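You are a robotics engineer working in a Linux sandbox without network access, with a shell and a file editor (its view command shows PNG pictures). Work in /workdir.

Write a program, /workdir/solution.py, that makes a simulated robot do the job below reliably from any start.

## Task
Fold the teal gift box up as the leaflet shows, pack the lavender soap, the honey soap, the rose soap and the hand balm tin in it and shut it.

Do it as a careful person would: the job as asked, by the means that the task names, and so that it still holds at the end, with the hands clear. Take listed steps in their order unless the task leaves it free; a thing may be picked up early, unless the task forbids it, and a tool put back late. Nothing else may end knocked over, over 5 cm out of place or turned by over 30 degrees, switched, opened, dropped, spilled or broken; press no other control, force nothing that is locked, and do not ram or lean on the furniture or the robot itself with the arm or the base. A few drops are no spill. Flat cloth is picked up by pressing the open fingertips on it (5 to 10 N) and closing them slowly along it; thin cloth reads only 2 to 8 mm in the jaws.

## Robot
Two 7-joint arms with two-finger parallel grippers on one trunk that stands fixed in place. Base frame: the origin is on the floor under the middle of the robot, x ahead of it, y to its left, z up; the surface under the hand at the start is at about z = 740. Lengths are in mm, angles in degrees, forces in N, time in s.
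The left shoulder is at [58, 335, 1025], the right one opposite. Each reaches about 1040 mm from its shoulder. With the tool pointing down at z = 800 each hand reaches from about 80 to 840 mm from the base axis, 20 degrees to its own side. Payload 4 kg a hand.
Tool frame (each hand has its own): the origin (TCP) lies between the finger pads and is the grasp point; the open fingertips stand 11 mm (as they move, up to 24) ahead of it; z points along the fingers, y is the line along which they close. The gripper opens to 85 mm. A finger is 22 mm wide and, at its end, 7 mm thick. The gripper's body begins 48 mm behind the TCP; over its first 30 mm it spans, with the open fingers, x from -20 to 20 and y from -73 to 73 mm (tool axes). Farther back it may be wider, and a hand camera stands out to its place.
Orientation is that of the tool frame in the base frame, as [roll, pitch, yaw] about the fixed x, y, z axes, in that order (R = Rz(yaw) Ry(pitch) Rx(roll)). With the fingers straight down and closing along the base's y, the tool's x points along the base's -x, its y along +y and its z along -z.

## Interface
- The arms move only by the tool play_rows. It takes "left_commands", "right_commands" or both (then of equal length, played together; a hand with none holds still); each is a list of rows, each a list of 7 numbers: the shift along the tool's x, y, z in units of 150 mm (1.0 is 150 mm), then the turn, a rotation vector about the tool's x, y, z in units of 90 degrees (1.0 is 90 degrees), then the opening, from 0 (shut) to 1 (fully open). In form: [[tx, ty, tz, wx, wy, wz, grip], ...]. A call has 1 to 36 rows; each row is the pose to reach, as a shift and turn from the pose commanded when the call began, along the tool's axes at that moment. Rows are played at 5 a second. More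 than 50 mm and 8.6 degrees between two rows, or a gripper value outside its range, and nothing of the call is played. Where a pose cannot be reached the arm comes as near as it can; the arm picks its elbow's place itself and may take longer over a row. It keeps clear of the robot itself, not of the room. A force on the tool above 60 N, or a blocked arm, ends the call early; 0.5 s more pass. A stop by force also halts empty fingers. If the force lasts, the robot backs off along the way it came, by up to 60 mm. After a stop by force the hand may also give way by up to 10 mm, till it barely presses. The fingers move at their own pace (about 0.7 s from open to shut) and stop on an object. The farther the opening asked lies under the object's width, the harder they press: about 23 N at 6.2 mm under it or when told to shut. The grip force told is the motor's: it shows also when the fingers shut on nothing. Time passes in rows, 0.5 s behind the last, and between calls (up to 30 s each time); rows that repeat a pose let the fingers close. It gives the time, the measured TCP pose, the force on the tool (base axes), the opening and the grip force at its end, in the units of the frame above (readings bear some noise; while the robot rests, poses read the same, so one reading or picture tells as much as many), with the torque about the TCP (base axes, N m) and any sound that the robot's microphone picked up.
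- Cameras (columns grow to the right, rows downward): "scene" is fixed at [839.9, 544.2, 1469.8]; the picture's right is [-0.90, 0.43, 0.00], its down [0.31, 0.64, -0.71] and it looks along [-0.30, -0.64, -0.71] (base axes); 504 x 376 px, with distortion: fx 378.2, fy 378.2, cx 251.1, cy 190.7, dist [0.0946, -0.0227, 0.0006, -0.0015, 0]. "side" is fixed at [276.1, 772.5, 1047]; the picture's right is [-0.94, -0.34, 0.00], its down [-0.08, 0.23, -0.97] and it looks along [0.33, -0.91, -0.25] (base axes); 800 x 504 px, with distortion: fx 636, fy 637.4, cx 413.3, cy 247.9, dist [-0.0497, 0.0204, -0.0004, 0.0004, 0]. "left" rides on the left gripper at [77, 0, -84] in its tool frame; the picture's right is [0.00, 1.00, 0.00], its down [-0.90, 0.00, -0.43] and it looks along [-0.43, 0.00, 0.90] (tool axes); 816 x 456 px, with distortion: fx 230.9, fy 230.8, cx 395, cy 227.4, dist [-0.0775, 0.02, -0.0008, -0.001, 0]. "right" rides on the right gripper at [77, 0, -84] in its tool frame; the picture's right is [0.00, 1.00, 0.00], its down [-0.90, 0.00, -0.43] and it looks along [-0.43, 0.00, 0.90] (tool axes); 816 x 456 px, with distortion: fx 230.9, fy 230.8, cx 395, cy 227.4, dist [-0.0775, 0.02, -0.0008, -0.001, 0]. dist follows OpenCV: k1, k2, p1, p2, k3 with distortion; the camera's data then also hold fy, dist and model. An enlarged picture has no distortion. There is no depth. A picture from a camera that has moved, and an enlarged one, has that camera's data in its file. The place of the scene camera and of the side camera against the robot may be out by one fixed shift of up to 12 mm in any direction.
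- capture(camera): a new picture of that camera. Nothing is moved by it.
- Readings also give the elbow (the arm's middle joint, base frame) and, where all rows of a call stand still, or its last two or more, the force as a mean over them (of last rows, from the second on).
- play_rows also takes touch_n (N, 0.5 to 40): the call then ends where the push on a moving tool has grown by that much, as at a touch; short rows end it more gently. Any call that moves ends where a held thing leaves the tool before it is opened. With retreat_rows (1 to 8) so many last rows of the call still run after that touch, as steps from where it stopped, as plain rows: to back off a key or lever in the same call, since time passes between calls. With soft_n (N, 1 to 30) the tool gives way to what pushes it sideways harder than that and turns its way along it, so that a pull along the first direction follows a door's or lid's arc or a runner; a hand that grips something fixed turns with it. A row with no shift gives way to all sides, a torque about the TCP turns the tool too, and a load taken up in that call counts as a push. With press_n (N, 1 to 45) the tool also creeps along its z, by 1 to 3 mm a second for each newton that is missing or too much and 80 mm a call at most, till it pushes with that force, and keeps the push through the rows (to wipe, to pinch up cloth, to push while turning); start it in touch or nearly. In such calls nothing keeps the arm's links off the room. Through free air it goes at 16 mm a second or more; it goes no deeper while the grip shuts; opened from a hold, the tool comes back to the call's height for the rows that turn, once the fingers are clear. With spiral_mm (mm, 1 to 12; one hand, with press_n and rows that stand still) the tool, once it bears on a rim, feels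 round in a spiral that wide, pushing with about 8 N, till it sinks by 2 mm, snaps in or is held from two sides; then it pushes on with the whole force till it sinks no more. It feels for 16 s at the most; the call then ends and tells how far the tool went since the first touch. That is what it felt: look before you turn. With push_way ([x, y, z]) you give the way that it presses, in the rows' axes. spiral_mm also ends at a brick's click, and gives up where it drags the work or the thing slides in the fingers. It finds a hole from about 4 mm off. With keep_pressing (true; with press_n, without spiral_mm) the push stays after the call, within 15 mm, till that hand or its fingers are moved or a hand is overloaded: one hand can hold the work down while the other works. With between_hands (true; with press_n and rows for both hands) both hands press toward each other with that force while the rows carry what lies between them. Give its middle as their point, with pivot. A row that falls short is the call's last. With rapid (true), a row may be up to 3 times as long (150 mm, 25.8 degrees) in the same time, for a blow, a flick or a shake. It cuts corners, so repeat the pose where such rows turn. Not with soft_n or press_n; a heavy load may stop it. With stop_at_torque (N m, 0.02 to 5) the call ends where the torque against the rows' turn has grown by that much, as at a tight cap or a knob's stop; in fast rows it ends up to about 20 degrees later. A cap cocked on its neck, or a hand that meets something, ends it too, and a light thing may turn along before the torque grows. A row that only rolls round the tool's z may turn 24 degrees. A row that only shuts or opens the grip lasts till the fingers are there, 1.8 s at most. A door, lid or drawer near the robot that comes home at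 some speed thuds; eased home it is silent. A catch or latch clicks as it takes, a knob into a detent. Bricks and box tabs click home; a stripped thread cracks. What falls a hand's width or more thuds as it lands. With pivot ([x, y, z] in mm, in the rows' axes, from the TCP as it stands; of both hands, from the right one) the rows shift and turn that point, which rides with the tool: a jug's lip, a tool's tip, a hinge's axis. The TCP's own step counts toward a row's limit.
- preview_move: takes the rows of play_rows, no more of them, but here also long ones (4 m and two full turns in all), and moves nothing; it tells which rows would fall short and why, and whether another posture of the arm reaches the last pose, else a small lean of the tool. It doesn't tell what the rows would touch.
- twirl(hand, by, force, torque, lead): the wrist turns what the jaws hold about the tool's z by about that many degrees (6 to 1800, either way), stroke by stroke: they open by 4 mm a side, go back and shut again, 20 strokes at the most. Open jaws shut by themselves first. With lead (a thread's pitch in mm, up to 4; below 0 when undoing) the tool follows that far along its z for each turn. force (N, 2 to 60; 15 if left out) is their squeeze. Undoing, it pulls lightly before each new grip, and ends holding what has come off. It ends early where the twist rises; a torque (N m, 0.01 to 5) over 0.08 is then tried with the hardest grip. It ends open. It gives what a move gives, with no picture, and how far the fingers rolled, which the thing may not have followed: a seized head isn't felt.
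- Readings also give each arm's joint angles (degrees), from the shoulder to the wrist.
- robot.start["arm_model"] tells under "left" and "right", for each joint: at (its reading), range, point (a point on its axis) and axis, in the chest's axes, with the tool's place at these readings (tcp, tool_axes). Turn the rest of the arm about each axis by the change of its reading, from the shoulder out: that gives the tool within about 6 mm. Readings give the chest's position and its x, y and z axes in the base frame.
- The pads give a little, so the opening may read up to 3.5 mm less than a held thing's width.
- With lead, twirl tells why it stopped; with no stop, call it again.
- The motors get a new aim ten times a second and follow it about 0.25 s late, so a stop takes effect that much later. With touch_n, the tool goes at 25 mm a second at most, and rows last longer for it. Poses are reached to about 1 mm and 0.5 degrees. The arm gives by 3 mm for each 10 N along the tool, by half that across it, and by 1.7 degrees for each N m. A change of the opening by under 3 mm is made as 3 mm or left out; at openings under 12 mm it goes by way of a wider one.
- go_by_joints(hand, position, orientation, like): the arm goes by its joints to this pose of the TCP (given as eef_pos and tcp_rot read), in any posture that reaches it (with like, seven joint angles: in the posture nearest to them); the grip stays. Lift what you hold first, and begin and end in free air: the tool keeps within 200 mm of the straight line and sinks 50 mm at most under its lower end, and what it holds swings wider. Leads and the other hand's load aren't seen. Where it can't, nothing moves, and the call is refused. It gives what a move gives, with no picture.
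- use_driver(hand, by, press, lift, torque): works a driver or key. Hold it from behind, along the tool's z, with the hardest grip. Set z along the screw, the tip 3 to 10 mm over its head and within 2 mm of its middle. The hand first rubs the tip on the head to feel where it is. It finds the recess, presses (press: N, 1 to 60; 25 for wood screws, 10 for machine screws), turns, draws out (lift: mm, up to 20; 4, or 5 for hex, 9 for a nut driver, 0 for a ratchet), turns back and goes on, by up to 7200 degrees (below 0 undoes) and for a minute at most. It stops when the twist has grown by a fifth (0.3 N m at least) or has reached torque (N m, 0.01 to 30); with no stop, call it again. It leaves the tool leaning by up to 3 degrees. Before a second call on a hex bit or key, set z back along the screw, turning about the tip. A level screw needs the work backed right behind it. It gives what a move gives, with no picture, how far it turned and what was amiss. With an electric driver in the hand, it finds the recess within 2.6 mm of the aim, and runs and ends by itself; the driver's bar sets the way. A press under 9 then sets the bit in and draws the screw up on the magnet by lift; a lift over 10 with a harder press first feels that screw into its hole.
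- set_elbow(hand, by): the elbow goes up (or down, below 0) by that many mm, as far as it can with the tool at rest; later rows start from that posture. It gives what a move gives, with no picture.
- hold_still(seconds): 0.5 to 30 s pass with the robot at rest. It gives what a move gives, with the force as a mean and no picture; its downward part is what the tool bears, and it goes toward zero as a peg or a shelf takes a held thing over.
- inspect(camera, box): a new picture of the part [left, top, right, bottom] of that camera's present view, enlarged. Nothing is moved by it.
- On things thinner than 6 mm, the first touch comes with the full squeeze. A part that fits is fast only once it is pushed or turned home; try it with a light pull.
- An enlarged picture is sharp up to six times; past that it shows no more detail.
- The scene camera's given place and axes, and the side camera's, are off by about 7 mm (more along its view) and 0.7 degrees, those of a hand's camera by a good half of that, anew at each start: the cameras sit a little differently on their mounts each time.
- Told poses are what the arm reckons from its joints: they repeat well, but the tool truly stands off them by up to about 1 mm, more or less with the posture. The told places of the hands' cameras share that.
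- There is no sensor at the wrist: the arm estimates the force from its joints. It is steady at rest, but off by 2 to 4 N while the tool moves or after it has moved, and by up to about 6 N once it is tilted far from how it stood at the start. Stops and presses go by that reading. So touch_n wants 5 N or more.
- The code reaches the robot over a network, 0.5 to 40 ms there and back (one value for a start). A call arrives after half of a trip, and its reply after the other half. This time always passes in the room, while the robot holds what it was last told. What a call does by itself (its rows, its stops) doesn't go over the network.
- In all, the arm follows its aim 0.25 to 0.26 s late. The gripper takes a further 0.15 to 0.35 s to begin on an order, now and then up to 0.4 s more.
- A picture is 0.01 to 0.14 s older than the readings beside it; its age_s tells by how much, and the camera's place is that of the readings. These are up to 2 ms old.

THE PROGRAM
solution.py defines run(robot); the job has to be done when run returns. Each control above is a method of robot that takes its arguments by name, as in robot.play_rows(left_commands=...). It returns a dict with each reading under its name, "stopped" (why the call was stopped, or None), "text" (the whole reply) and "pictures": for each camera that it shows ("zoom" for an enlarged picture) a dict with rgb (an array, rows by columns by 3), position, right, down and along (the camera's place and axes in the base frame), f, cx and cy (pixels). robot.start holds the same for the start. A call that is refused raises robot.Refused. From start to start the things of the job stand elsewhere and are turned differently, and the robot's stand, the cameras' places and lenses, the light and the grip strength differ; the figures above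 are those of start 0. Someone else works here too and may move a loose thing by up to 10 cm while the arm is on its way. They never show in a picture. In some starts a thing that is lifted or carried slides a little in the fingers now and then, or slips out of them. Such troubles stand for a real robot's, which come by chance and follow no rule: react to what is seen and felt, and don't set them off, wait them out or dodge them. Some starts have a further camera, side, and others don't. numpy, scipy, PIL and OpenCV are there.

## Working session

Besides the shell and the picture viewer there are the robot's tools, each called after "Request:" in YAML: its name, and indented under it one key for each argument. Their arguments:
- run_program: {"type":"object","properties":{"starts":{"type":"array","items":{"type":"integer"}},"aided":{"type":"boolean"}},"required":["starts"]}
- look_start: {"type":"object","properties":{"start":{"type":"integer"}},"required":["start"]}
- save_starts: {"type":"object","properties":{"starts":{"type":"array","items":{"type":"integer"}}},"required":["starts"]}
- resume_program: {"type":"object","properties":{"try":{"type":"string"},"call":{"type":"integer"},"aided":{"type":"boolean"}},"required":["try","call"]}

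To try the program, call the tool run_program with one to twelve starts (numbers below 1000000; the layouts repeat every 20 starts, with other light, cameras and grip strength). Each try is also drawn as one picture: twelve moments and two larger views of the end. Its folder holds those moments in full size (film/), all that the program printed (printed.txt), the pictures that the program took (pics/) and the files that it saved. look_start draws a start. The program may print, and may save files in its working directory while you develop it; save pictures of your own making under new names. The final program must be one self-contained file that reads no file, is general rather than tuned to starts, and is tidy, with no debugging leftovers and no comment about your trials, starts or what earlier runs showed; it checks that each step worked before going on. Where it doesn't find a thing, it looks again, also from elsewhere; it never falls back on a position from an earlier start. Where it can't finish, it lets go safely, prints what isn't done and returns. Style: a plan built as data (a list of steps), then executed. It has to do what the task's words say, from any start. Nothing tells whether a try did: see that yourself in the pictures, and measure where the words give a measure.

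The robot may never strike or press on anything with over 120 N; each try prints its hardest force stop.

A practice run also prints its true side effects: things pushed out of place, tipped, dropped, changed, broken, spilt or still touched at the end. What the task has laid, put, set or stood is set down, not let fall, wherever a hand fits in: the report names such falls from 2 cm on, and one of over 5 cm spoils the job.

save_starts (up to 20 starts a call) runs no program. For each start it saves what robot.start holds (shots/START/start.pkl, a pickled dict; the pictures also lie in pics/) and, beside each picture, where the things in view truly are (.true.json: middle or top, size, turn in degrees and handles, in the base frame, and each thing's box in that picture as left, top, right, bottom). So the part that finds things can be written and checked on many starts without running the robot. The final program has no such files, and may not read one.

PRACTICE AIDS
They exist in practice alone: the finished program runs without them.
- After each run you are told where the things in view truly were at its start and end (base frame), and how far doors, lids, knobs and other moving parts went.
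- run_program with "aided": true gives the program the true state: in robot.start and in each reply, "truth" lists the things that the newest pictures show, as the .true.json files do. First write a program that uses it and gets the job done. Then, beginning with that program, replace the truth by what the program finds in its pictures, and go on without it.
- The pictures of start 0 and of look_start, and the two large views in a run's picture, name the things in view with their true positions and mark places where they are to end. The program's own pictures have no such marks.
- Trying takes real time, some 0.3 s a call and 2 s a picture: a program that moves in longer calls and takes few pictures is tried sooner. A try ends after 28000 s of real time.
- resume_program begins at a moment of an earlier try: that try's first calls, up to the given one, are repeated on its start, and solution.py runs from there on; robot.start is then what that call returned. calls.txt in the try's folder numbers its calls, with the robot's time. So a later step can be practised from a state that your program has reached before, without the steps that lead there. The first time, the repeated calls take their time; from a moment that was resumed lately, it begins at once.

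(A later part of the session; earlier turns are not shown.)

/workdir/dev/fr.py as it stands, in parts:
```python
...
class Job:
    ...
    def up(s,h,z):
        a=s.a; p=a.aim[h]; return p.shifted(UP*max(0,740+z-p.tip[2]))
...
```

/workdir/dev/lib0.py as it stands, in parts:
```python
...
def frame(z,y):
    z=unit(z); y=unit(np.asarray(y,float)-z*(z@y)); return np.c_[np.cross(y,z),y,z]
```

View /workdir/v.png

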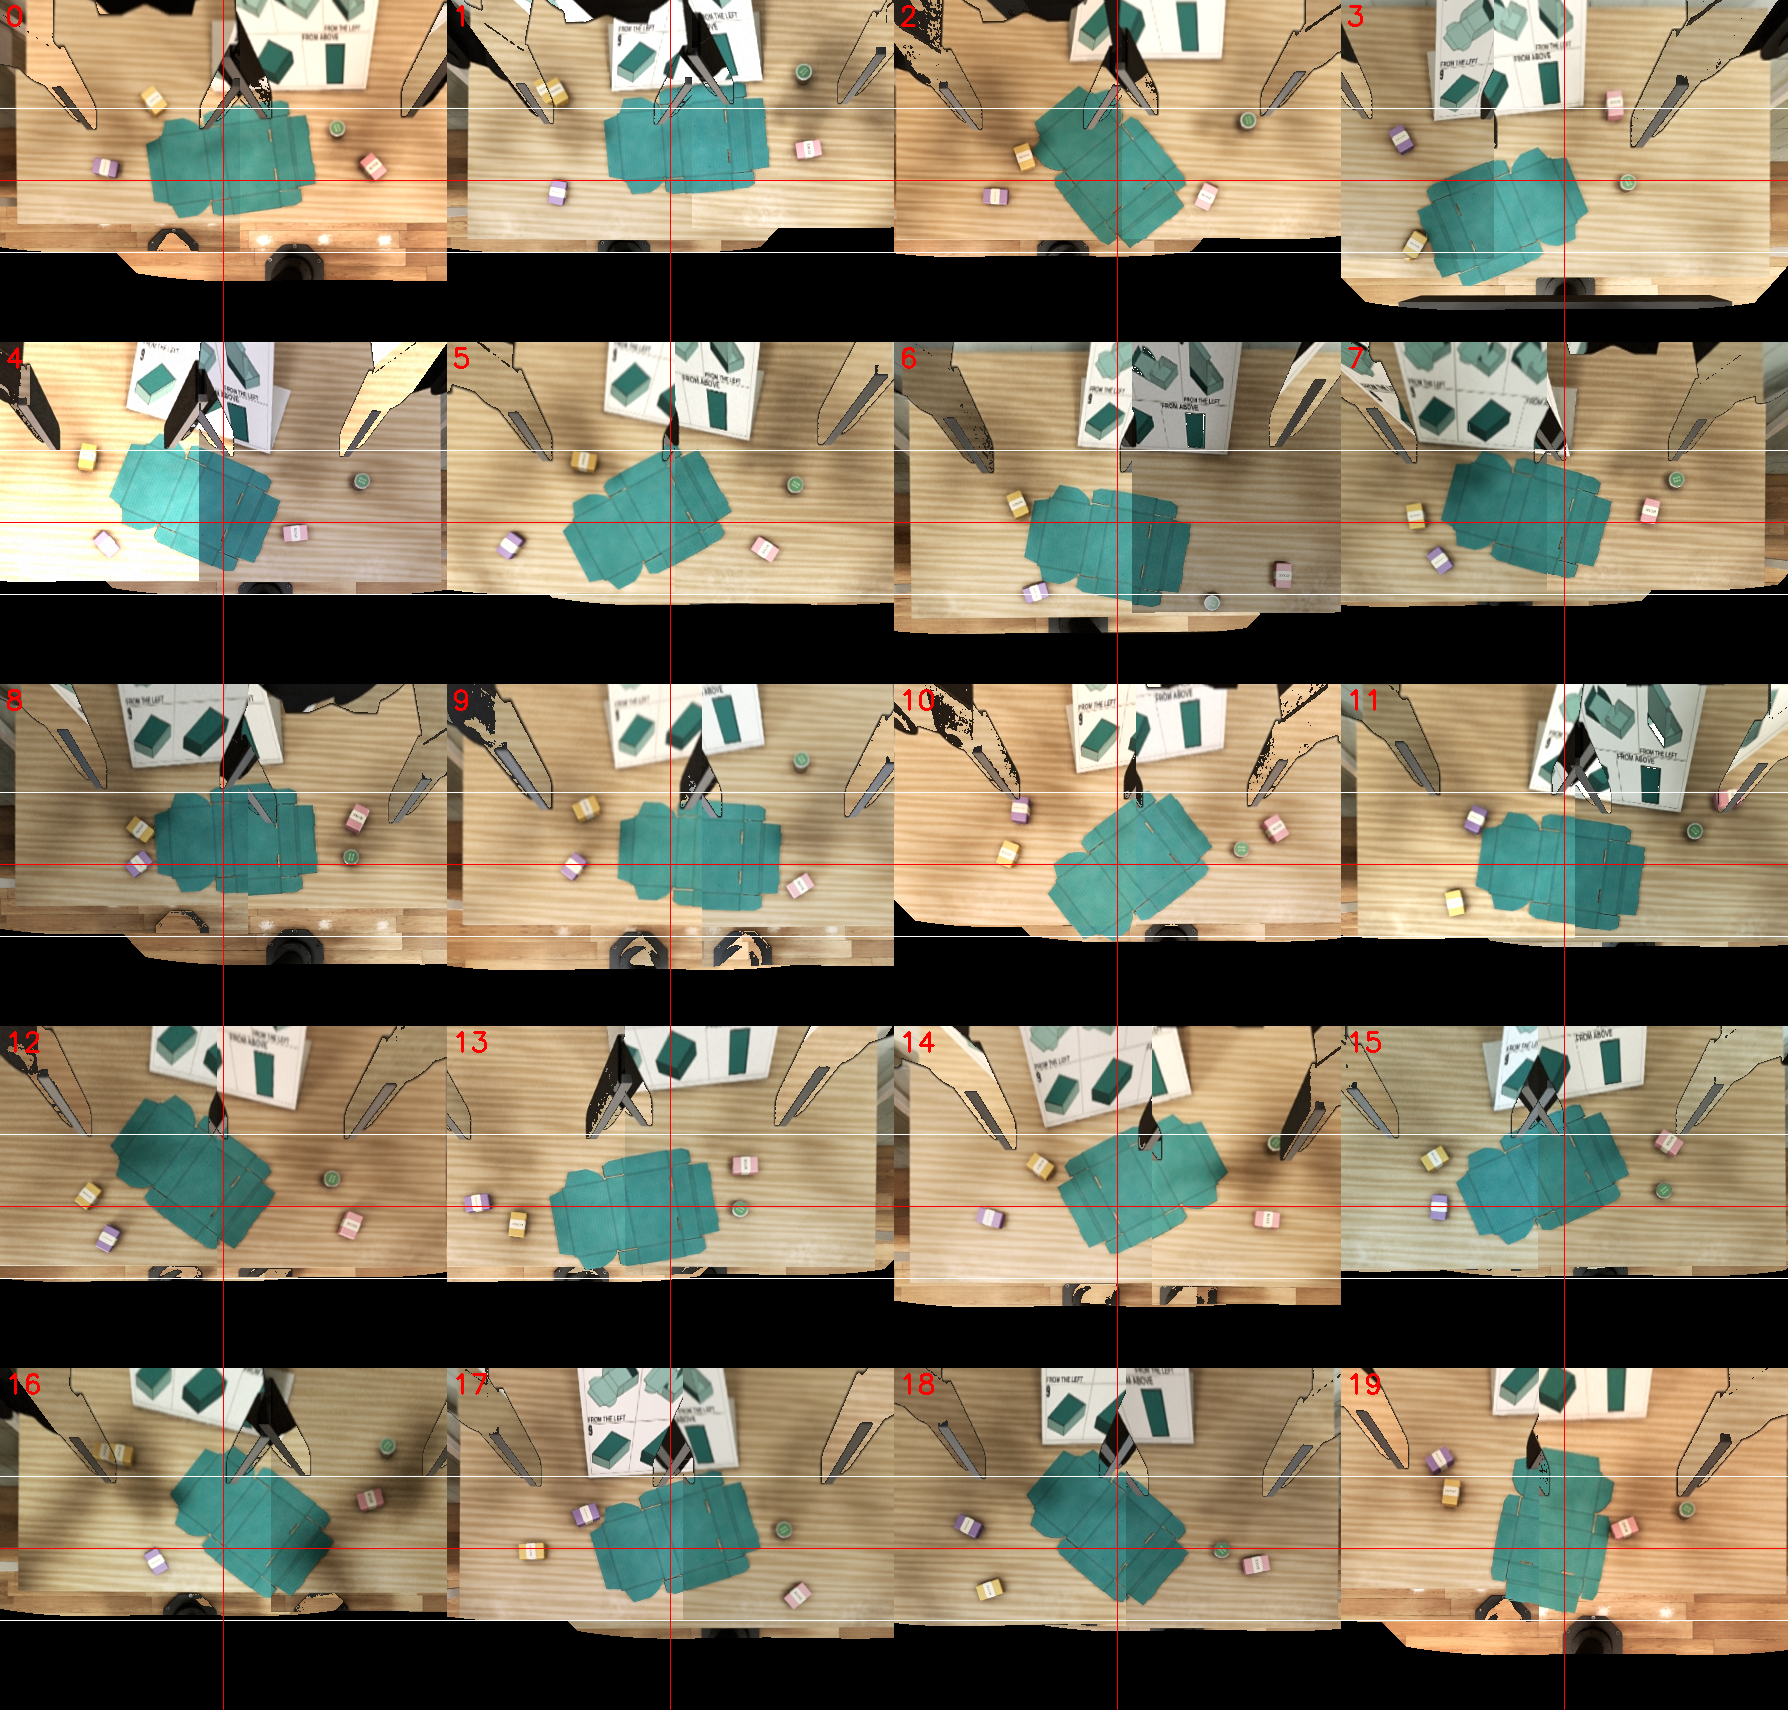

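```bash
mkdir -p /workdir/src && cd /workdir && cat > src/a_base.py <<'EOF'
"""Folds the teal gift box, packs the three soaps and the tin in it and shuts it.

Box frame: the origin is on the table under the middle of the box's floor, X runs across the box
away from the robot, Y toward the lid, Z up. The "back" hand is the one on the lid's side.
Lengths are in mm, angles in degrees, forces in N.
"""
from collections import namedtuple

import cv2
import numpy as np
from scipy.optimize import least_squares
from scipy.spatial.transform import Rotation

HANDS = ("left", "right")
SIDE = {"left": 1, "right": -1}
UP = np.array([0.0, 0.0, 1.0])
DOWN = np.diag([-1.0, 1.0, -1.0])
TABLE = 740.0


class Trouble(Exception):
    """Something did not go as it should."""


# ---------------------------------------------------------------- geometry

def vec(*values):
    return np.array(values, float)


def unit(v):
    return np.asarray(v, float) / np.linalg.norm(v)


def sin(degrees):
    return np.sin(np.radians(degrees))


def cos(degrees):
    return np.cos(np.radians(degrees))


def turn(axis, degrees):
    x, y, z = unit(axis)
    cross = np.array([[0, -z, y], [z, 0, -x], [-y, x, 0]])
    return np.eye(3) + sin(degrees) * cross + (1 - cos(degrees)) * cross @ cross


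def heading(v):
    return np.degrees(np.arctan2(v[1], v[0]))


def level(degrees):
    """The horizontal unit vector with this heading."""
    return vec(cos(degrees), sin(degrees), 0)


def wrap(degrees, period=360.0):
    return (degrees + period / 2) % period - period / 2


def span(first, last, step):
    """Values from first to last, both included, at most `step` apart."""
    return np.linspace(first, last, int(np.ceil(abs(last - first) / step)) + 1)


EOF
cat > src/b_box.py <<'EOF'
# ---------------------------------------------------------------- the box

CARD = 2.8
Panel = namedtuple("Panel", "parent hinge outward outline")


def cut_blank():
    """The panels as they lie flat, each after the one that it hangs on."""
    def whole(half):
        return half + [(-x, y) for x, y in reversed(half)]

    panels = {
        "floor": (None, (0, 0), (0, 1), whole([(101.5, -66.5), (101.5, 66.5)])),
        "front wall": ("floor", (0, -66.5), (0, -1), whole([(102, -66.5), (102, -114.5)])),
        "wall top": ("front wall", (0, -114.5), (0, -1), whole([(98, -114.5), (98, -121.5)])),
        "inner wall": ("wall top", (0, -121.5), (0, -1), whole(
            [(98, -121.5), (96.5, -166.5), (73, -166.5), (72, -170), (40, -170), (39, -166.5)])),
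        "back wall": ("floor", (0, 66.5), (0, 1), whole([(102, 66.5), (102, 114.5)])),
        "lid": ("back wall", (0, 114.5), (0, 1), whole([(97, 114.5), (97, 237.5)])),
        "flap": ("lid", (0, 237.5), (0, 1), whole([(92, 237.5), (81, 277.5)])),
    }
    paired = {
        "side": ("floor", (101.5, 0), (1, 0), [(101.5, -63), (149.5, -63), (149.5, 63), (101.5, 63)]),
        "front ear": ("side", (126, -63), (0, -1),
                      [(104.5, -63), (148, -63), (148, -101.5), (138, -121.5), (104.5, -121.5)]),
        "back ear": ("side", (126, 63), (0, 1), [(104.5, 63), (148, 63), (148, 97), (138, 117), (104.5, 117)]),
        "wing": ("lid", (97, 176), (1, 0),
                 [(97, 120), (107, 123.5), (117, 131.5), (127, 145), (137, 166), (137, 216), (97, 232)]),
    }
    for name, (parent, hinge, outward, outline) in paired.items():
        for word, sign in (("near ", -1), ("far ", 1)):
            flip = vec(sign, 1)
            panels[word + name] = (word + parent if parent in paired else parent,
                                   hinge * flip, outward * flip, outline * flip)
    return {name: Panel(parent, vec(*hinge, CARD / 2), vec(*outward, 0), np.array(outline, float))
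            for name, (parent, hinge, outward, outline) in panels.items()}


PANELS = cut_blank()


class Box:
    """Where the box is and how far each of its panels is folded."""

    def __init__(self, centre, yaw, mirror=1, angles=None):
        self.centre, self.yaw, self.mirror = np.array(centre, float), float(yaw), mirror
        self.angles = dict.fromkeys(PANELS, 0.0) if angles is None else angles
        self.axes = turn(UP, yaw) * [mirror, 1, 1]

    def moved(self, by=0.0, turned=0.0):
        return Box(self.centre + by, self.yaw + turned, self.mirror, self.angles)

    def folded(self, angles):
        return Box(self.centre, self.yaw, self.mirror, {**self.angles, **angles})

    def at(self, point):
        return self.centre + np.asarray(point, float) @ self.axes.T

    def way(self, *direction):
        return self.axes @ vec(*direction)

    def local(self, point):
        return (point - self.centre) @ self.axes

    def folds(self):
        """For each panel, the turn and shift from its flat place to its present one, in the box frame."""
        folds = {None: (np.eye(3), np.zeros(3))}
        for name, panel in PANELS.items():
            R, t = folds[panel.parent]
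            own = turn((panel.outward[1], -panel.outward[0], 0), self.angles[name])
            folds[name] = R @ own, t + R @ (panel.hinge - own @ panel.hinge)
        return folds

    def underside(self, name, out, along=0.0):
        """A point on the outer face of a panel, `out` from its hinge, and that face's normal (box frame)."""
        panel, (R, t) = PANELS[name], self.folds()[name]
        flat = panel.hinge + out * panel.outward + along * abs(panel.outward[[1, 0, 2]]) - UP * CARD / 2
        return R @ flat + t, -R[:, 2]

    def outline(self):
        """The corners of all panels in the base frame."""
        folds = self.folds()
        return self.at(np.vstack([np.insert(panel.outline, 2, CARD / 2, axis=1) @ folds[name][0].T + folds[name][1]
                                  for name, panel in PANELS.items()]))


EOF
cat > src/c_see.py <<'EOF'
# ---------------------------------------------------------------- pictures

class View:
    """A picture without its lens distortion, and the place of the camera that took it."""

    def __init__(self, camera, picture, mount=np.zeros(6)):
        self.camera = camera
        self.K = np.array([[picture["f"], 0, picture["cx"]],
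                           [0, picture.get("fy", picture["f"]), picture["cy"]], [0, 0, 1]])
        self.told = vec(*picture["position"]), np.array([picture[axis] for axis in ("right", "down", "along")])
        self.remount(mount)
        rgb = np.ascontiguousarray(picture["rgb"], np.uint8)
        self.rgb = cv2.undistort(rgb, self.K, vec(*picture.get("dist", [0] * 5))).astype(np.float32)
        red, green, blue = cv2.split(cv2.GaussianBlur(self.rgb, (0, 0), 0.7))
        bright = np.maximum(red, green)
        self.tint = green - red
        teal = (self.tint > 0.15 * (green + red) + 3) & (blue > red)
        bare = ~teal & (bright > 0.33 * np.percentile(bright, 80))
        self.evidence = teal.astype(np.float32) - bare

    def remount(self, mount):
        """Corrects the told place by a shift and a turn along the camera's own axes."""
        position, axes = self.told
        self.position = position + mount[:3] @ axes
        self.axes = Rotation.from_rotvec(np.radians(mount[3:])).as_matrix() @ axes

    def depth(self, points):
        return (points - self.position) @ self.axes[2]

    def project(self, points):
        rays = (points - self.position) @ (self.K @ self.axes).T
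        return rays[..., :2] / np.maximum(rays[..., 2:], 1.0)

    def on_plane(self, pixels, z):
        """Where the rays of these pixels meet the height z."""
        rays = np.insert(np.asarray(pixels, float), 2, 1, axis=-1) @ np.linalg.inv(self.K).T @ self.axes
        return self.position + rays * (z - self.position[2]) / np.minimum(rays[..., 2:], -0.02)

    def sample(self, image, pixels):
        return cv2.remap(image, pixels.astype(np.float32), None, cv2.INTER_LINEAR)

    def faces(self, box):
        """For each panel the side that is turned to the camera: its flat corners and its present ones."""
        folds, eye = box.folds(), box.local(self.position)
        for name, panel in PANELS.items():
            R, t = folds[name]
            flat = np.insert(panel.outline, 2, CARD * ((eye - t) @ R[:, 2] > CARD / 2), axis=1)
            yield name, flat, box.at(flat @ R.T + t)

    def draw(self, box, scale=1.0):
        """The pixels that the box would cover."""
        mask = np.zeros([int(n * scale) for n in self.tint.shape], np.uint8)
        folds = box.folds()
        shapes = [corners for _, _, corners in self.faces(box)]
        for name, panel in PANELS.items():
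            if box.angles[name] > 5:
                ends = panel.outline[abs((panel.outline - panel.hinge[:2]) @ panel.outward[:2]) < 0.1]
                flat = np.insert(ends, 2, 0, axis=1)
                own, parent = (flat @ folds[n][0].T + folds[n][1] for n in (name, panel.parent))
                shapes.append(box.at(np.vstack([own, parent[::-1]])))
        for corners in shapes:
            corners = self._in_front(corners)
            if len(corners) > 2:
                pixels = (self.project(corners) + 0.5) * scale - 0.5
                cv2.fillPoly(mask, [np.round(pixels * 8).astype(np.int32)], 1, shift=3)
        return mask

    def _in_front(self, corners):
        depth = self.depth(corners) - 15
        if depth.min() > 0:
            return corners
        kept = []
        for a, b, da, db in zip(corners, np.roll(corners, -1, 0), depth, np.roll(depth, -1)):
            kept += [a] * int(da > 0) + ([a + (b - a) * da / (da - db)] if da * db < 0 else [])
        return np.array(kept)


def match_outline(view, box, window):
    """Points on the box's outline as it would look, each with the edge of teal that lies nearest in the picture."""
    names, flat, points, ahead = [], [], [], []
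    for name, corners, placed in view.faces(box):
        for a, b, pa, pb in zip(corners, np.roll(corners, -1, 0), placed, np.roll(placed, -1, 0)):
            count = int(np.linalg.norm(b - a) / 4)
            for t in (np.arange(1, count) / count if count > 2 else []):
                names.append(name)
                flat.append(a + t * (b - a))
                points.append(pa + t * (pb - pa))
                ahead.append(pa + (t + 0.01) * (pb - pa))
    names, flat, points = np.array(names), np.array(flat), np.array(points)
    pixels = view.project(points)
    normals = (view.project(np.array(ahead)) - pixels)[:, ::-1] * [1, -1]
    normals /= np.linalg.norm(normals, axis=1, keepdims=True) + 1e-9
    covered = view.sample(view.draw(box).astype(np.float32),
                          pixels[:, None] + normals[:, None] * vec(-5, -2.5, 2.5, 5)[:, None])
    normals *= np.where(covered[:, 1] > covered[:, 2], 1, -1)[:, None]
    on_outline = abs(covered @ vec(1, 1, -1, -1)) > 1.7

    offsets = np.arange(-window - 3, window + 3.1, 0.5)
    lines = pixels[:, None] + normals[:, None] * offsets[:, None]
    tint, evidence = view.sample(view.tint, lines), view.sample(view.evidence, lines)
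    drop = np.maximum(tint[:, :-2] - tint[:, 2:], 0)
    is_edge = (evidence[:, :-12] > 0.5) & (evidence[:, 12:] < -0.5)
    strength = drop[:, 5:-5] * is_edge * np.exp(-(offsets[6:-6] / window) ** 2)
    around = strength.argmax(axis=1)[:, None] + np.arange(1, 10)
    weights = np.take_along_axis(drop, around, axis=1) ** 2 + 1e-9
    found = (weights * offsets[1:-1][around]).sum(axis=1) / weights.sum(axis=1)
    keep = on_outline & (strength.max(axis=1) > 0) & (view.depth(points) > 30)
    return names[keep], flat[keep], normals[keep], (pixels + normals * found[:, None])[keep]


def outline_errors(view, box, folds, match):
    names, flat, normals, seen = match
    points = np.zeros_like(flat)
    for name in set(names):
        points[names == name] = flat[names == name] @ folds[name][0].T + folds[name][1]
    return ((view.project(box.at(points)) - seen) * normals).sum(axis=1)


def fit_outline(views, build, spreads, windows):
    """Finds the unknowns, expected near zero within `spreads`, with which build(unknowns) fits the pictures."""
    unknowns, errors = np.zeros(len(spreads)), np.zeros(0)
    for window in windows:
        box = build(unknowns)
        matches = [match_outline(view, box, window) for view in views]

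        def measure(values):
            trial = build(values)
            folds = trial.folds()
            return np.concatenate([outline_errors(v, trial, folds, m) for v, m in zip(views, matches)])

        errors = measure(unknowns)
        slopes = np.column_stack([(measure(unknowns + step) - errors) / 0.01 for step in np.eye(len(spreads)) * 0.01])
        change = np.zeros(len(spreads))
        for _ in range(6):
            weights = 0.25 / (1 + ((errors + slopes @ change) / (window / 4)) ** 2)
            normal = slopes.T @ (slopes * weights[:, None]) + np.diag(spreads ** -2.0)
            change = -np.linalg.solve(normal, slopes.T @ (errors * weights) + unknowns / spreads ** 2)
        unknowns, errors = unknowns + change, errors + slopes @ change
    return unknowns, np.sqrt(np.diag(np.linalg.inv(normal))), errors


def agreement(views, box):
    """How much teal the box would explain, less the bare table that it would hide, in pixels."""
    return sum(4.0 * (view.draw(box, 0.5) * view.evidence[::2, ::2][:len(view.tint) // 2, :view.tint.shape[1] // 2]).sum()
               for view in views)


def table_grid(middle, half, step):
    x, y = np.meshgrid(*[np.arange(-h, h + 1, step) for h in half], indexing="ij")
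    return middle + np.stack([x, y, 0 * x], axis=-1)


def search_box(views, box, reach, turns):
    """The best place for the box within `reach` of the given one, among the given turns."""
    step, size = 5.0, 320
    wide = table_grid(box.centre + UP * CARD, (size + reach, size + reach), step)
    narrow = table_grid(box.centre + UP * CARD, (size, size), step)
    best = (-np.inf, box)
    seen = [view.sample(view.evidence, view.project(wide)) for view in views]
    for turned in turns:
        trial = box.moved(turned=turned)
        if max(box.angles.values()) < 1:
            above = trial.local(narrow)[..., :2].astype(np.float32)
            shapes = [cv2.remap(FLAT_SHAPE, above + 320, None, cv2.INTER_LINEAR)] * len(views)
        else:
            shapes = [view.sample(view.draw(trial).astype(np.float32), view.project(narrow)) for view in views]
        scores = sum(cv2.matchTemplate(a, b, cv2.TM_CCORR) for a, b in zip(seen, shapes))
        if scores.max() > best[0]:
            shift = vec(*np.unravel_index(scores.argmax(), scores.shape)) * step - reach
            best = (scores.max(), trial.moved(vec(*shift, 0)))
    return best[1]


def flat_shape():
    shape = np.zeros((640, 640), np.float32)
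    for panel in PANELS.values():
        cv2.fillPoly(shape, [np.round(panel.outline + 320).astype(np.int32)], 1.0)
    return shape


FLAT_SHAPE = flat_shape()


EOF
cat > dev/v1.py <<'EOF'
import sys,time,pickle,json,glob
exec(''.join(open(f'/workdir/src/{n}.py').read() for n in('a_base','b_box','c_see')))
def truth(s):
    T={}
    for f in glob.glob(f'/workdir/shots/{s}/pics/*.true.json'):
        for t in json.load(open(f))['things']: T[t['name']]=t
    return T
def overlay(view,box,window=4):
    im=view.rgb[...,::-1].astype('u1').copy()
    im[view.evidence==0]=(im[view.evidence==0]*0.5+[60,0,60]).astype('u1')
    cs,_=cv2.findContours(view.draw(box),cv2.RETR_LIST,cv2.CHAIN_APPROX_NONE); cv2.drawContours(im,cs,-1,(0,0,255),1)
    for p in match_outline(view,box,window)[3]: cv2.circle(im,(int(round(p[0])),int(round(p[1]))),1,(0,255,255),-1)
    return im
if __name__=='__main__':
  for s in range(20):
    st=pickle.load(open(f'/workdir/shots/{s}/start.pkl','rb')); T=truth(s)['teal gift box']; t0=time.time()
    V=[View(c,st['pictures'][c]) for c in('left','right','scene')]
    b=search_box(V,Box((550,0,740),0),400,np.arange(0,360,4)); t1=time.time()
    out=f"{s} coarse {np.round(b.centre[:2]-T['centre'][:2])} {wrap(b.yaw-T['yaw'])}"
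    def build(u):
        for i,v in enumerate(V): v.remount(u[3+6*i:9+6*i])
        return b.moved(vec(u[0],u[1],0),u[2])
    sp=vec(20,20,5,*([4]*3+[.4]*3)*2,*[10]*3,*[.7]*3)
    u,sd,e=fit_outline(V,build,sp,(14,8,4,3,2)); f=build(u)
    print(out,'fit',np.round(f.centre[:2]-T['centre'][:2],1),round(wrap(f.yaw-T['yaw']),1),len(e),'mad',np.round(np.median(abs(e)),2),np.round(u[3:15],1),round(t1-t0,1),round(time.time()-t1,1))
EOF
python3 dev/v1.py
```

```text
0 coarse [-2.  1.] 0.0 fit [1.4 0.3] 0.4 878 mad 0.1 [-1.8  2.2 -2.7 -0.  -0.3  0.   2.3 -0.2 -3.4  0.2 -0.4 -0. ] 0.5 0.3
1 coarse [-4. -4.] -2.0 fit [ 1.8 -2.1] -0.7 870 mad 0.12 [ 0.5  3.3 -9.1  0.4  0.  -0.   0.5  1.   0.2  0.4  0.  -0.1] 0.4 0.3
2 coarse [0. 7.] -1.0 fit [-0.8  2.2] 0.1 869 mad 0.12 [ 0.4  1.  -5.7  0.1 -0.2 -0.2  1.3  2.8  0.1 -0.1  0.2  0.1] 0.4 0.3
3 coarse [2. 4.] 2.0 fit [ 3.1 -1. ] 0.2 826 mad 0.09 [ 1.8 -0.5 -2.7 -0.3  0.1  0.1 -1.4  1.7  0.5  0.2  0.1 -0.2] 0.4 0.3
4 coarse [2. 1.] -1.0 fit [ 4.2 -0.9] 0.1 915 mad 0.13 [ 1.4  1.2 -4.6  0.5 -0.2 -0.5 -0.8  4.6 -7.8  0.3  0.1  0.1] 0.4 0.3
5 coarse [-7.  8.] 0.0 fit [-2.4 -0.8] 0.3 896 mad 0.12 [ 1.1  0.3 -3.9 -0.  -0.4  0.1  1.5 -2.3  5.2  0.   0.4 -0.1] 0.4 0.3
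6 coarse [1. 2.] -1.0 fit [3.8 0.3] 0.7 906 mad 0.11 [ 1.4  0.9 -6.3  0.1  0.2 -0.1 -1.   1.4  1.9  0.1  0.4  0.2] 0.4 0.3
7 coarse [-7. -5.] -1.0 fit [ 0.8 -0.1] -0.5 929 mad 0.13 [ 0.1 -0.9 -2.3  0.4  0.  -0.2 -1.8  4.  -8.1 -0.  -0.1  0.1] 0.4 0.3
8 coarse [-2.  3.] 0.0 fit [ 3.8 -0.4] -0.5 890 mad 0.14 [ 0.4 -2.4 -2.   0.2 -0.1 -0.3 -1.3  5.  -5.3  0.4  0.1 -0.1] 0.4 0.3
9 coarse [-2.  1.] -1.0 fit [2.9 0.9] 0.3 869 mad 0.13 [-1.5 -0.6 -4.7  0.4 -0.1  0.   1.9  3.6 -0.8  0.4  0.3 -0.1] 0.4 0.3
10 coarse [-3. -3.] -1.0 fit [1.5 3.9] 0.6 803 mad 0.13 [ 1.3  2.8 -0.9 -0.1 -0.4  0.3 -0.4  0.6 -5.1  0.2  0.  -0.3] 0.4 0.3
11 coarse [ 0. -2.] 0.0 fit [ 3.6 -3.3] -0.0 920 mad 0.12 [-1.9 -1.2 -5.9  0.   0.2 -0.   2.9  3.1 -2.8  0.   0.1 -0.2] 0.4 0.3
12 coarse [ 4. -2.] 1.0 fit [ 0.8 -2.6] 0.4 821 mad 0.1 [ 0.4 -4.1  1.4 -0.  -0.2 -0.3 -1.4  2.8  0.7 -0.1  0.3 -0. ] 0.4 0.3
13 coarse [5. 4.] 2.0 fit [2.1 2.2] 0.3 920 mad 0.12 [-3.6  0.2 -0.8  0.  -0.4 -0.3  2.3  0.   0.  -0.  -0.   0.2] 0.4 0.3
14 coarse [7. 0.] 0.0 fit [3.2 2.1] -0.4 863 mad 0.09 [ 1.4  0.4 -4.7  0.1  0.  -0.1 -1.8  3.3 -2.9  0.5 -0.2  0. ] 0.4 0.3
15 coarse [-5. -4.] 0.0 fit [-0.1  0.6] 0.0 887 mad 0.12 [-1.6  3.3 -1.4  0.2 -0.2 -0.1  1.2 -0.1 -3.8  0.2 -0.1 -0.3] 0.4 0.3
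16 coarse [-4.  4.] -2.0 fit [-0.7  2.1] 0.2 867 mad 0.08 [ 1.8  1.7 -2.1  0.3 -0.1  0.1 -0.6  1.1 -0.1  0.2  0.2 -0.1] 0.4 0.3
17 coarse [-1.  5.] -1.0 fit [0.8 4.4] -0.2 915 mad 0.12 [-0.2  1.7 -0.5  0.2  0.1  0.1 -1.  -0.7 -0.1  0.4  0.3  0.1] 0.4 0.3
18 coarse [4. 6.] 1.0 fit [ 2.  -0.7] 0.3 873 mad 0.09 [ 0.6 -2.1 -5.6  0.   0.3 -0.4 -0.8  4.8  2.3 -0.2  0.4  0.3] 0.4 0.3
19 coarse [2. 0.] 0.0 fit [2.5 0.2] -0.5 845 mad 0.09 [-0.4 -1.  -1.4 -0.2  0.1 -0.1  0.7  4.2 -4.4  0.4 -0.4  0. ] 0.4 0.3
```

```bash
cd /workdir; ls; ls src dev; wc -l src/* dev/*.py; cat src/a_base.py src/b_box.py
```

```text
dev
m0.png
m1.png
ortho0.png
pics
runs
shots
solution.py
src
start0
v.png
v2.png
dev:
core.py
dbg.py
fr.py
lib0.py
m.py
ortho_starts.py
p.sh
t1.py
t2.py
t3.py
v1.py

src:
a_base.py
b_box.py
c_see.py
   66 src/a_base.py
   86 src/b_box.py
  183 src/c_see.py
  175 dev/core.py
   39 dev/dbg.py
  180 dev/fr.py
   78 dev/lib0.py
   16 dev/m.py
   23 dev/ortho_starts.py
   60 dev/t1.py
   85 dev/t2.py
   85 dev/t3.py
   25 dev/v1.py
 1101 total
"""Folds the teal gift box, packs the three soaps and the tin in it and shuts it.

Box frame: the origin is on the table under the middle of the box's floor, X runs across the box
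away from the robot, Y toward the lid, Z up. The "back" hand is the one on the lid's side.
Lengths are in mm, angles in degrees, forces in N.
"""
from collections import namedtuple

import cv2
import numpy as np
from scipy.optimize import least_squares
from scipy.spatial.transform import Rotation

HANDS = ("left", "right")
SIDE = {"left": 1, "right": -1}
UP = np.array([0.0, 0.0, 1.0])
DOWN = np.diag([-1.0, 1.0, -1.0])
TABLE = 740.0


class Trouble(Exception):
    """Something did not go as it should."""


# ---------------------------------------------------------------- geometry

def vec(*values):
    return np.array(values, float)


def unit(v):
    return np.asarray(v, float) / np.linalg.norm(v)


def sin(degrees):
    return np.sin(np.radians(degrees))


def cos(degrees):
    return np.cos(np.radians(degrees))


def turn(axis, degrees):
    x, y, z = unit(axis)
    cross = np.array([[0, -z, y], [z, 0, -x], [-y, x, 0]])
    return np.eye(3) + sin(degrees) * cross + (1 - cos(degrees)) * cross @ cross


def heading(v):
    return np.degrees(np.arctan2(v[1], v[0]))


def level(degrees):
    """The horizontal unit vector with this heading."""
    return vec(cos(degrees), sin(degrees), 0)


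def wrap(degrees, period=360.0):
    return (degrees + period / 2) % period - period / 2


def span(first, last, step):
    """Values from first to last, both included, at most `step` apart."""
    return np.linspace(first, last, int(np.ceil(abs(last - first) / step)) + 1)


# ---------------------------------------------------------------- the box

CARD = 2.8
Panel = namedtuple("Panel", "parent hinge outward outline")


def cut_blank():
    """The panels as they lie flat, each after the one that it hangs on."""
    def whole(half):
        return half + [(-x, y) for x, y in reversed(half)]

    panels = {
        "floor": (None, (0, 0), (0, 1), whole([(101.5, -66.5), (101.5, 66.5)])),
        "front wall": ("floor", (0, -66.5), (0, -1), whole([(102, -66.5), (102, -114.5)])),
        "wall top": ("front wall", (0, -114.5), (0, -1), whole([(98, -114.5), (98, -121.5)])),
        "inner wall": ("wall top", (0, -121.5), (0, -1), whole(
            [(98, -121.5), (96.5, -166.5), (73, -166.5), (72, -170), (40, -170), (39, -166.5)])),
        "back wall": ("floor", (0, 66.5), (0, 1), whole([(102, 66.5), (102, 114.5)])),
        "lid": ("back wall", (0, 114.5), (0, 1), whole([(97, 114.5), (97, 237.5)])),
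        "flap": ("lid", (0, 237.5), (0, 1), whole([(92, 237.5), (81, 277.5)])),
    }
    paired = {
        "side": ("floor", (101.5, 0), (1, 0), [(101.5, -63), (149.5, -63), (149.5, 63), (101.5, 63)]),
        "front ear": ("side", (126, -63), (0, -1),
                      [(104.5, -63), (148, -63), (148, -101.5), (138, -121.5), (104.5, -121.5)]),
        "back ear": ("side", (126, 63), (0, 1), [(104.5, 63), (148, 63), (148, 97), (138, 117), (104.5, 117)]),
        "wing": ("lid", (97, 176), (1, 0),
                 [(97, 120), (107, 123.5), (117, 131.5), (127, 145), (137, 166), (137, 216), (97, 232)]),
    }
    for name, (parent, hinge, outward, outline) in paired.items():
        for word, sign in (("near ", -1), ("far ", 1)):
            flip = vec(sign, 1)
            panels[word + name] = (word + parent if parent in paired else parent,
                                   hinge * flip, outward * flip, outline * flip)
    return {name: Panel(parent, vec(*hinge, CARD / 2), vec(*outward, 0), np.array(outline, float))
            for name, (parent, hinge, outward, outline) in panels.items()}


PANELS = cut_blank()


class Box:
    """Where the box is and how far each of its panels is folded."""

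    def __init__(self, centre, yaw, mirror=1, angles=None):
        self.centre, self.yaw, self.mirror = np.array(centre, float), float(yaw), mirror
        self.angles = dict.fromkeys(PANELS, 0.0) if angles is None else angles
        self.axes = turn(UP, yaw) * [mirror, 1, 1]

    def moved(self, by=0.0, turned=0.0):
        return Box(self.centre + by, self.yaw + turned, self.mirror, self.angles)

    def folded(self, angles):
        return Box(self.centre, self.yaw, self.mirror, {**self.angles, **angles})

    def at(self, point):
        return self.centre + np.asarray(point, float) @ self.axes.T

    def way(self, *direction):
        return self.axes @ vec(*direction)

    def local(self, point):
        return (point - self.centre) @ self.axes

    def folds(self):
        """For each panel, the turn and shift from its flat place to its present one, in the box frame."""
        folds = {None: (np.eye(3), np.zeros(3))}
        for name, panel in PANELS.items():
            R, t = folds[panel.parent]
            own = turn((panel.outward[1], -panel.outward[0], 0), self.angles[name])
            folds[name] = R @ own, t + R @ (panel.hinge - own @ panel.hinge)
        return folds

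    def underside(self, name, out, along=0.0):
        """A point on the outer face of a panel, `out` from its hinge, and that face's normal (box frame)."""
        panel, (R, t) = PANELS[name], self.folds()[name]
        flat = panel.hinge + out * panel.outward + along * abs(panel.outward[[1, 0, 2]]) - UP * CARD / 2
        return R @ flat + t, -R[:, 2]

    def outline(self):
        """The corners of all panels in the base frame."""
        folds = self.folds()
        return self.at(np.vstack([np.insert(panel.outline, 2, CARD / 2, axis=1) @ folds[name][0].T + folds[name][1]
                                  for name, panel in PANELS.items()]))
```

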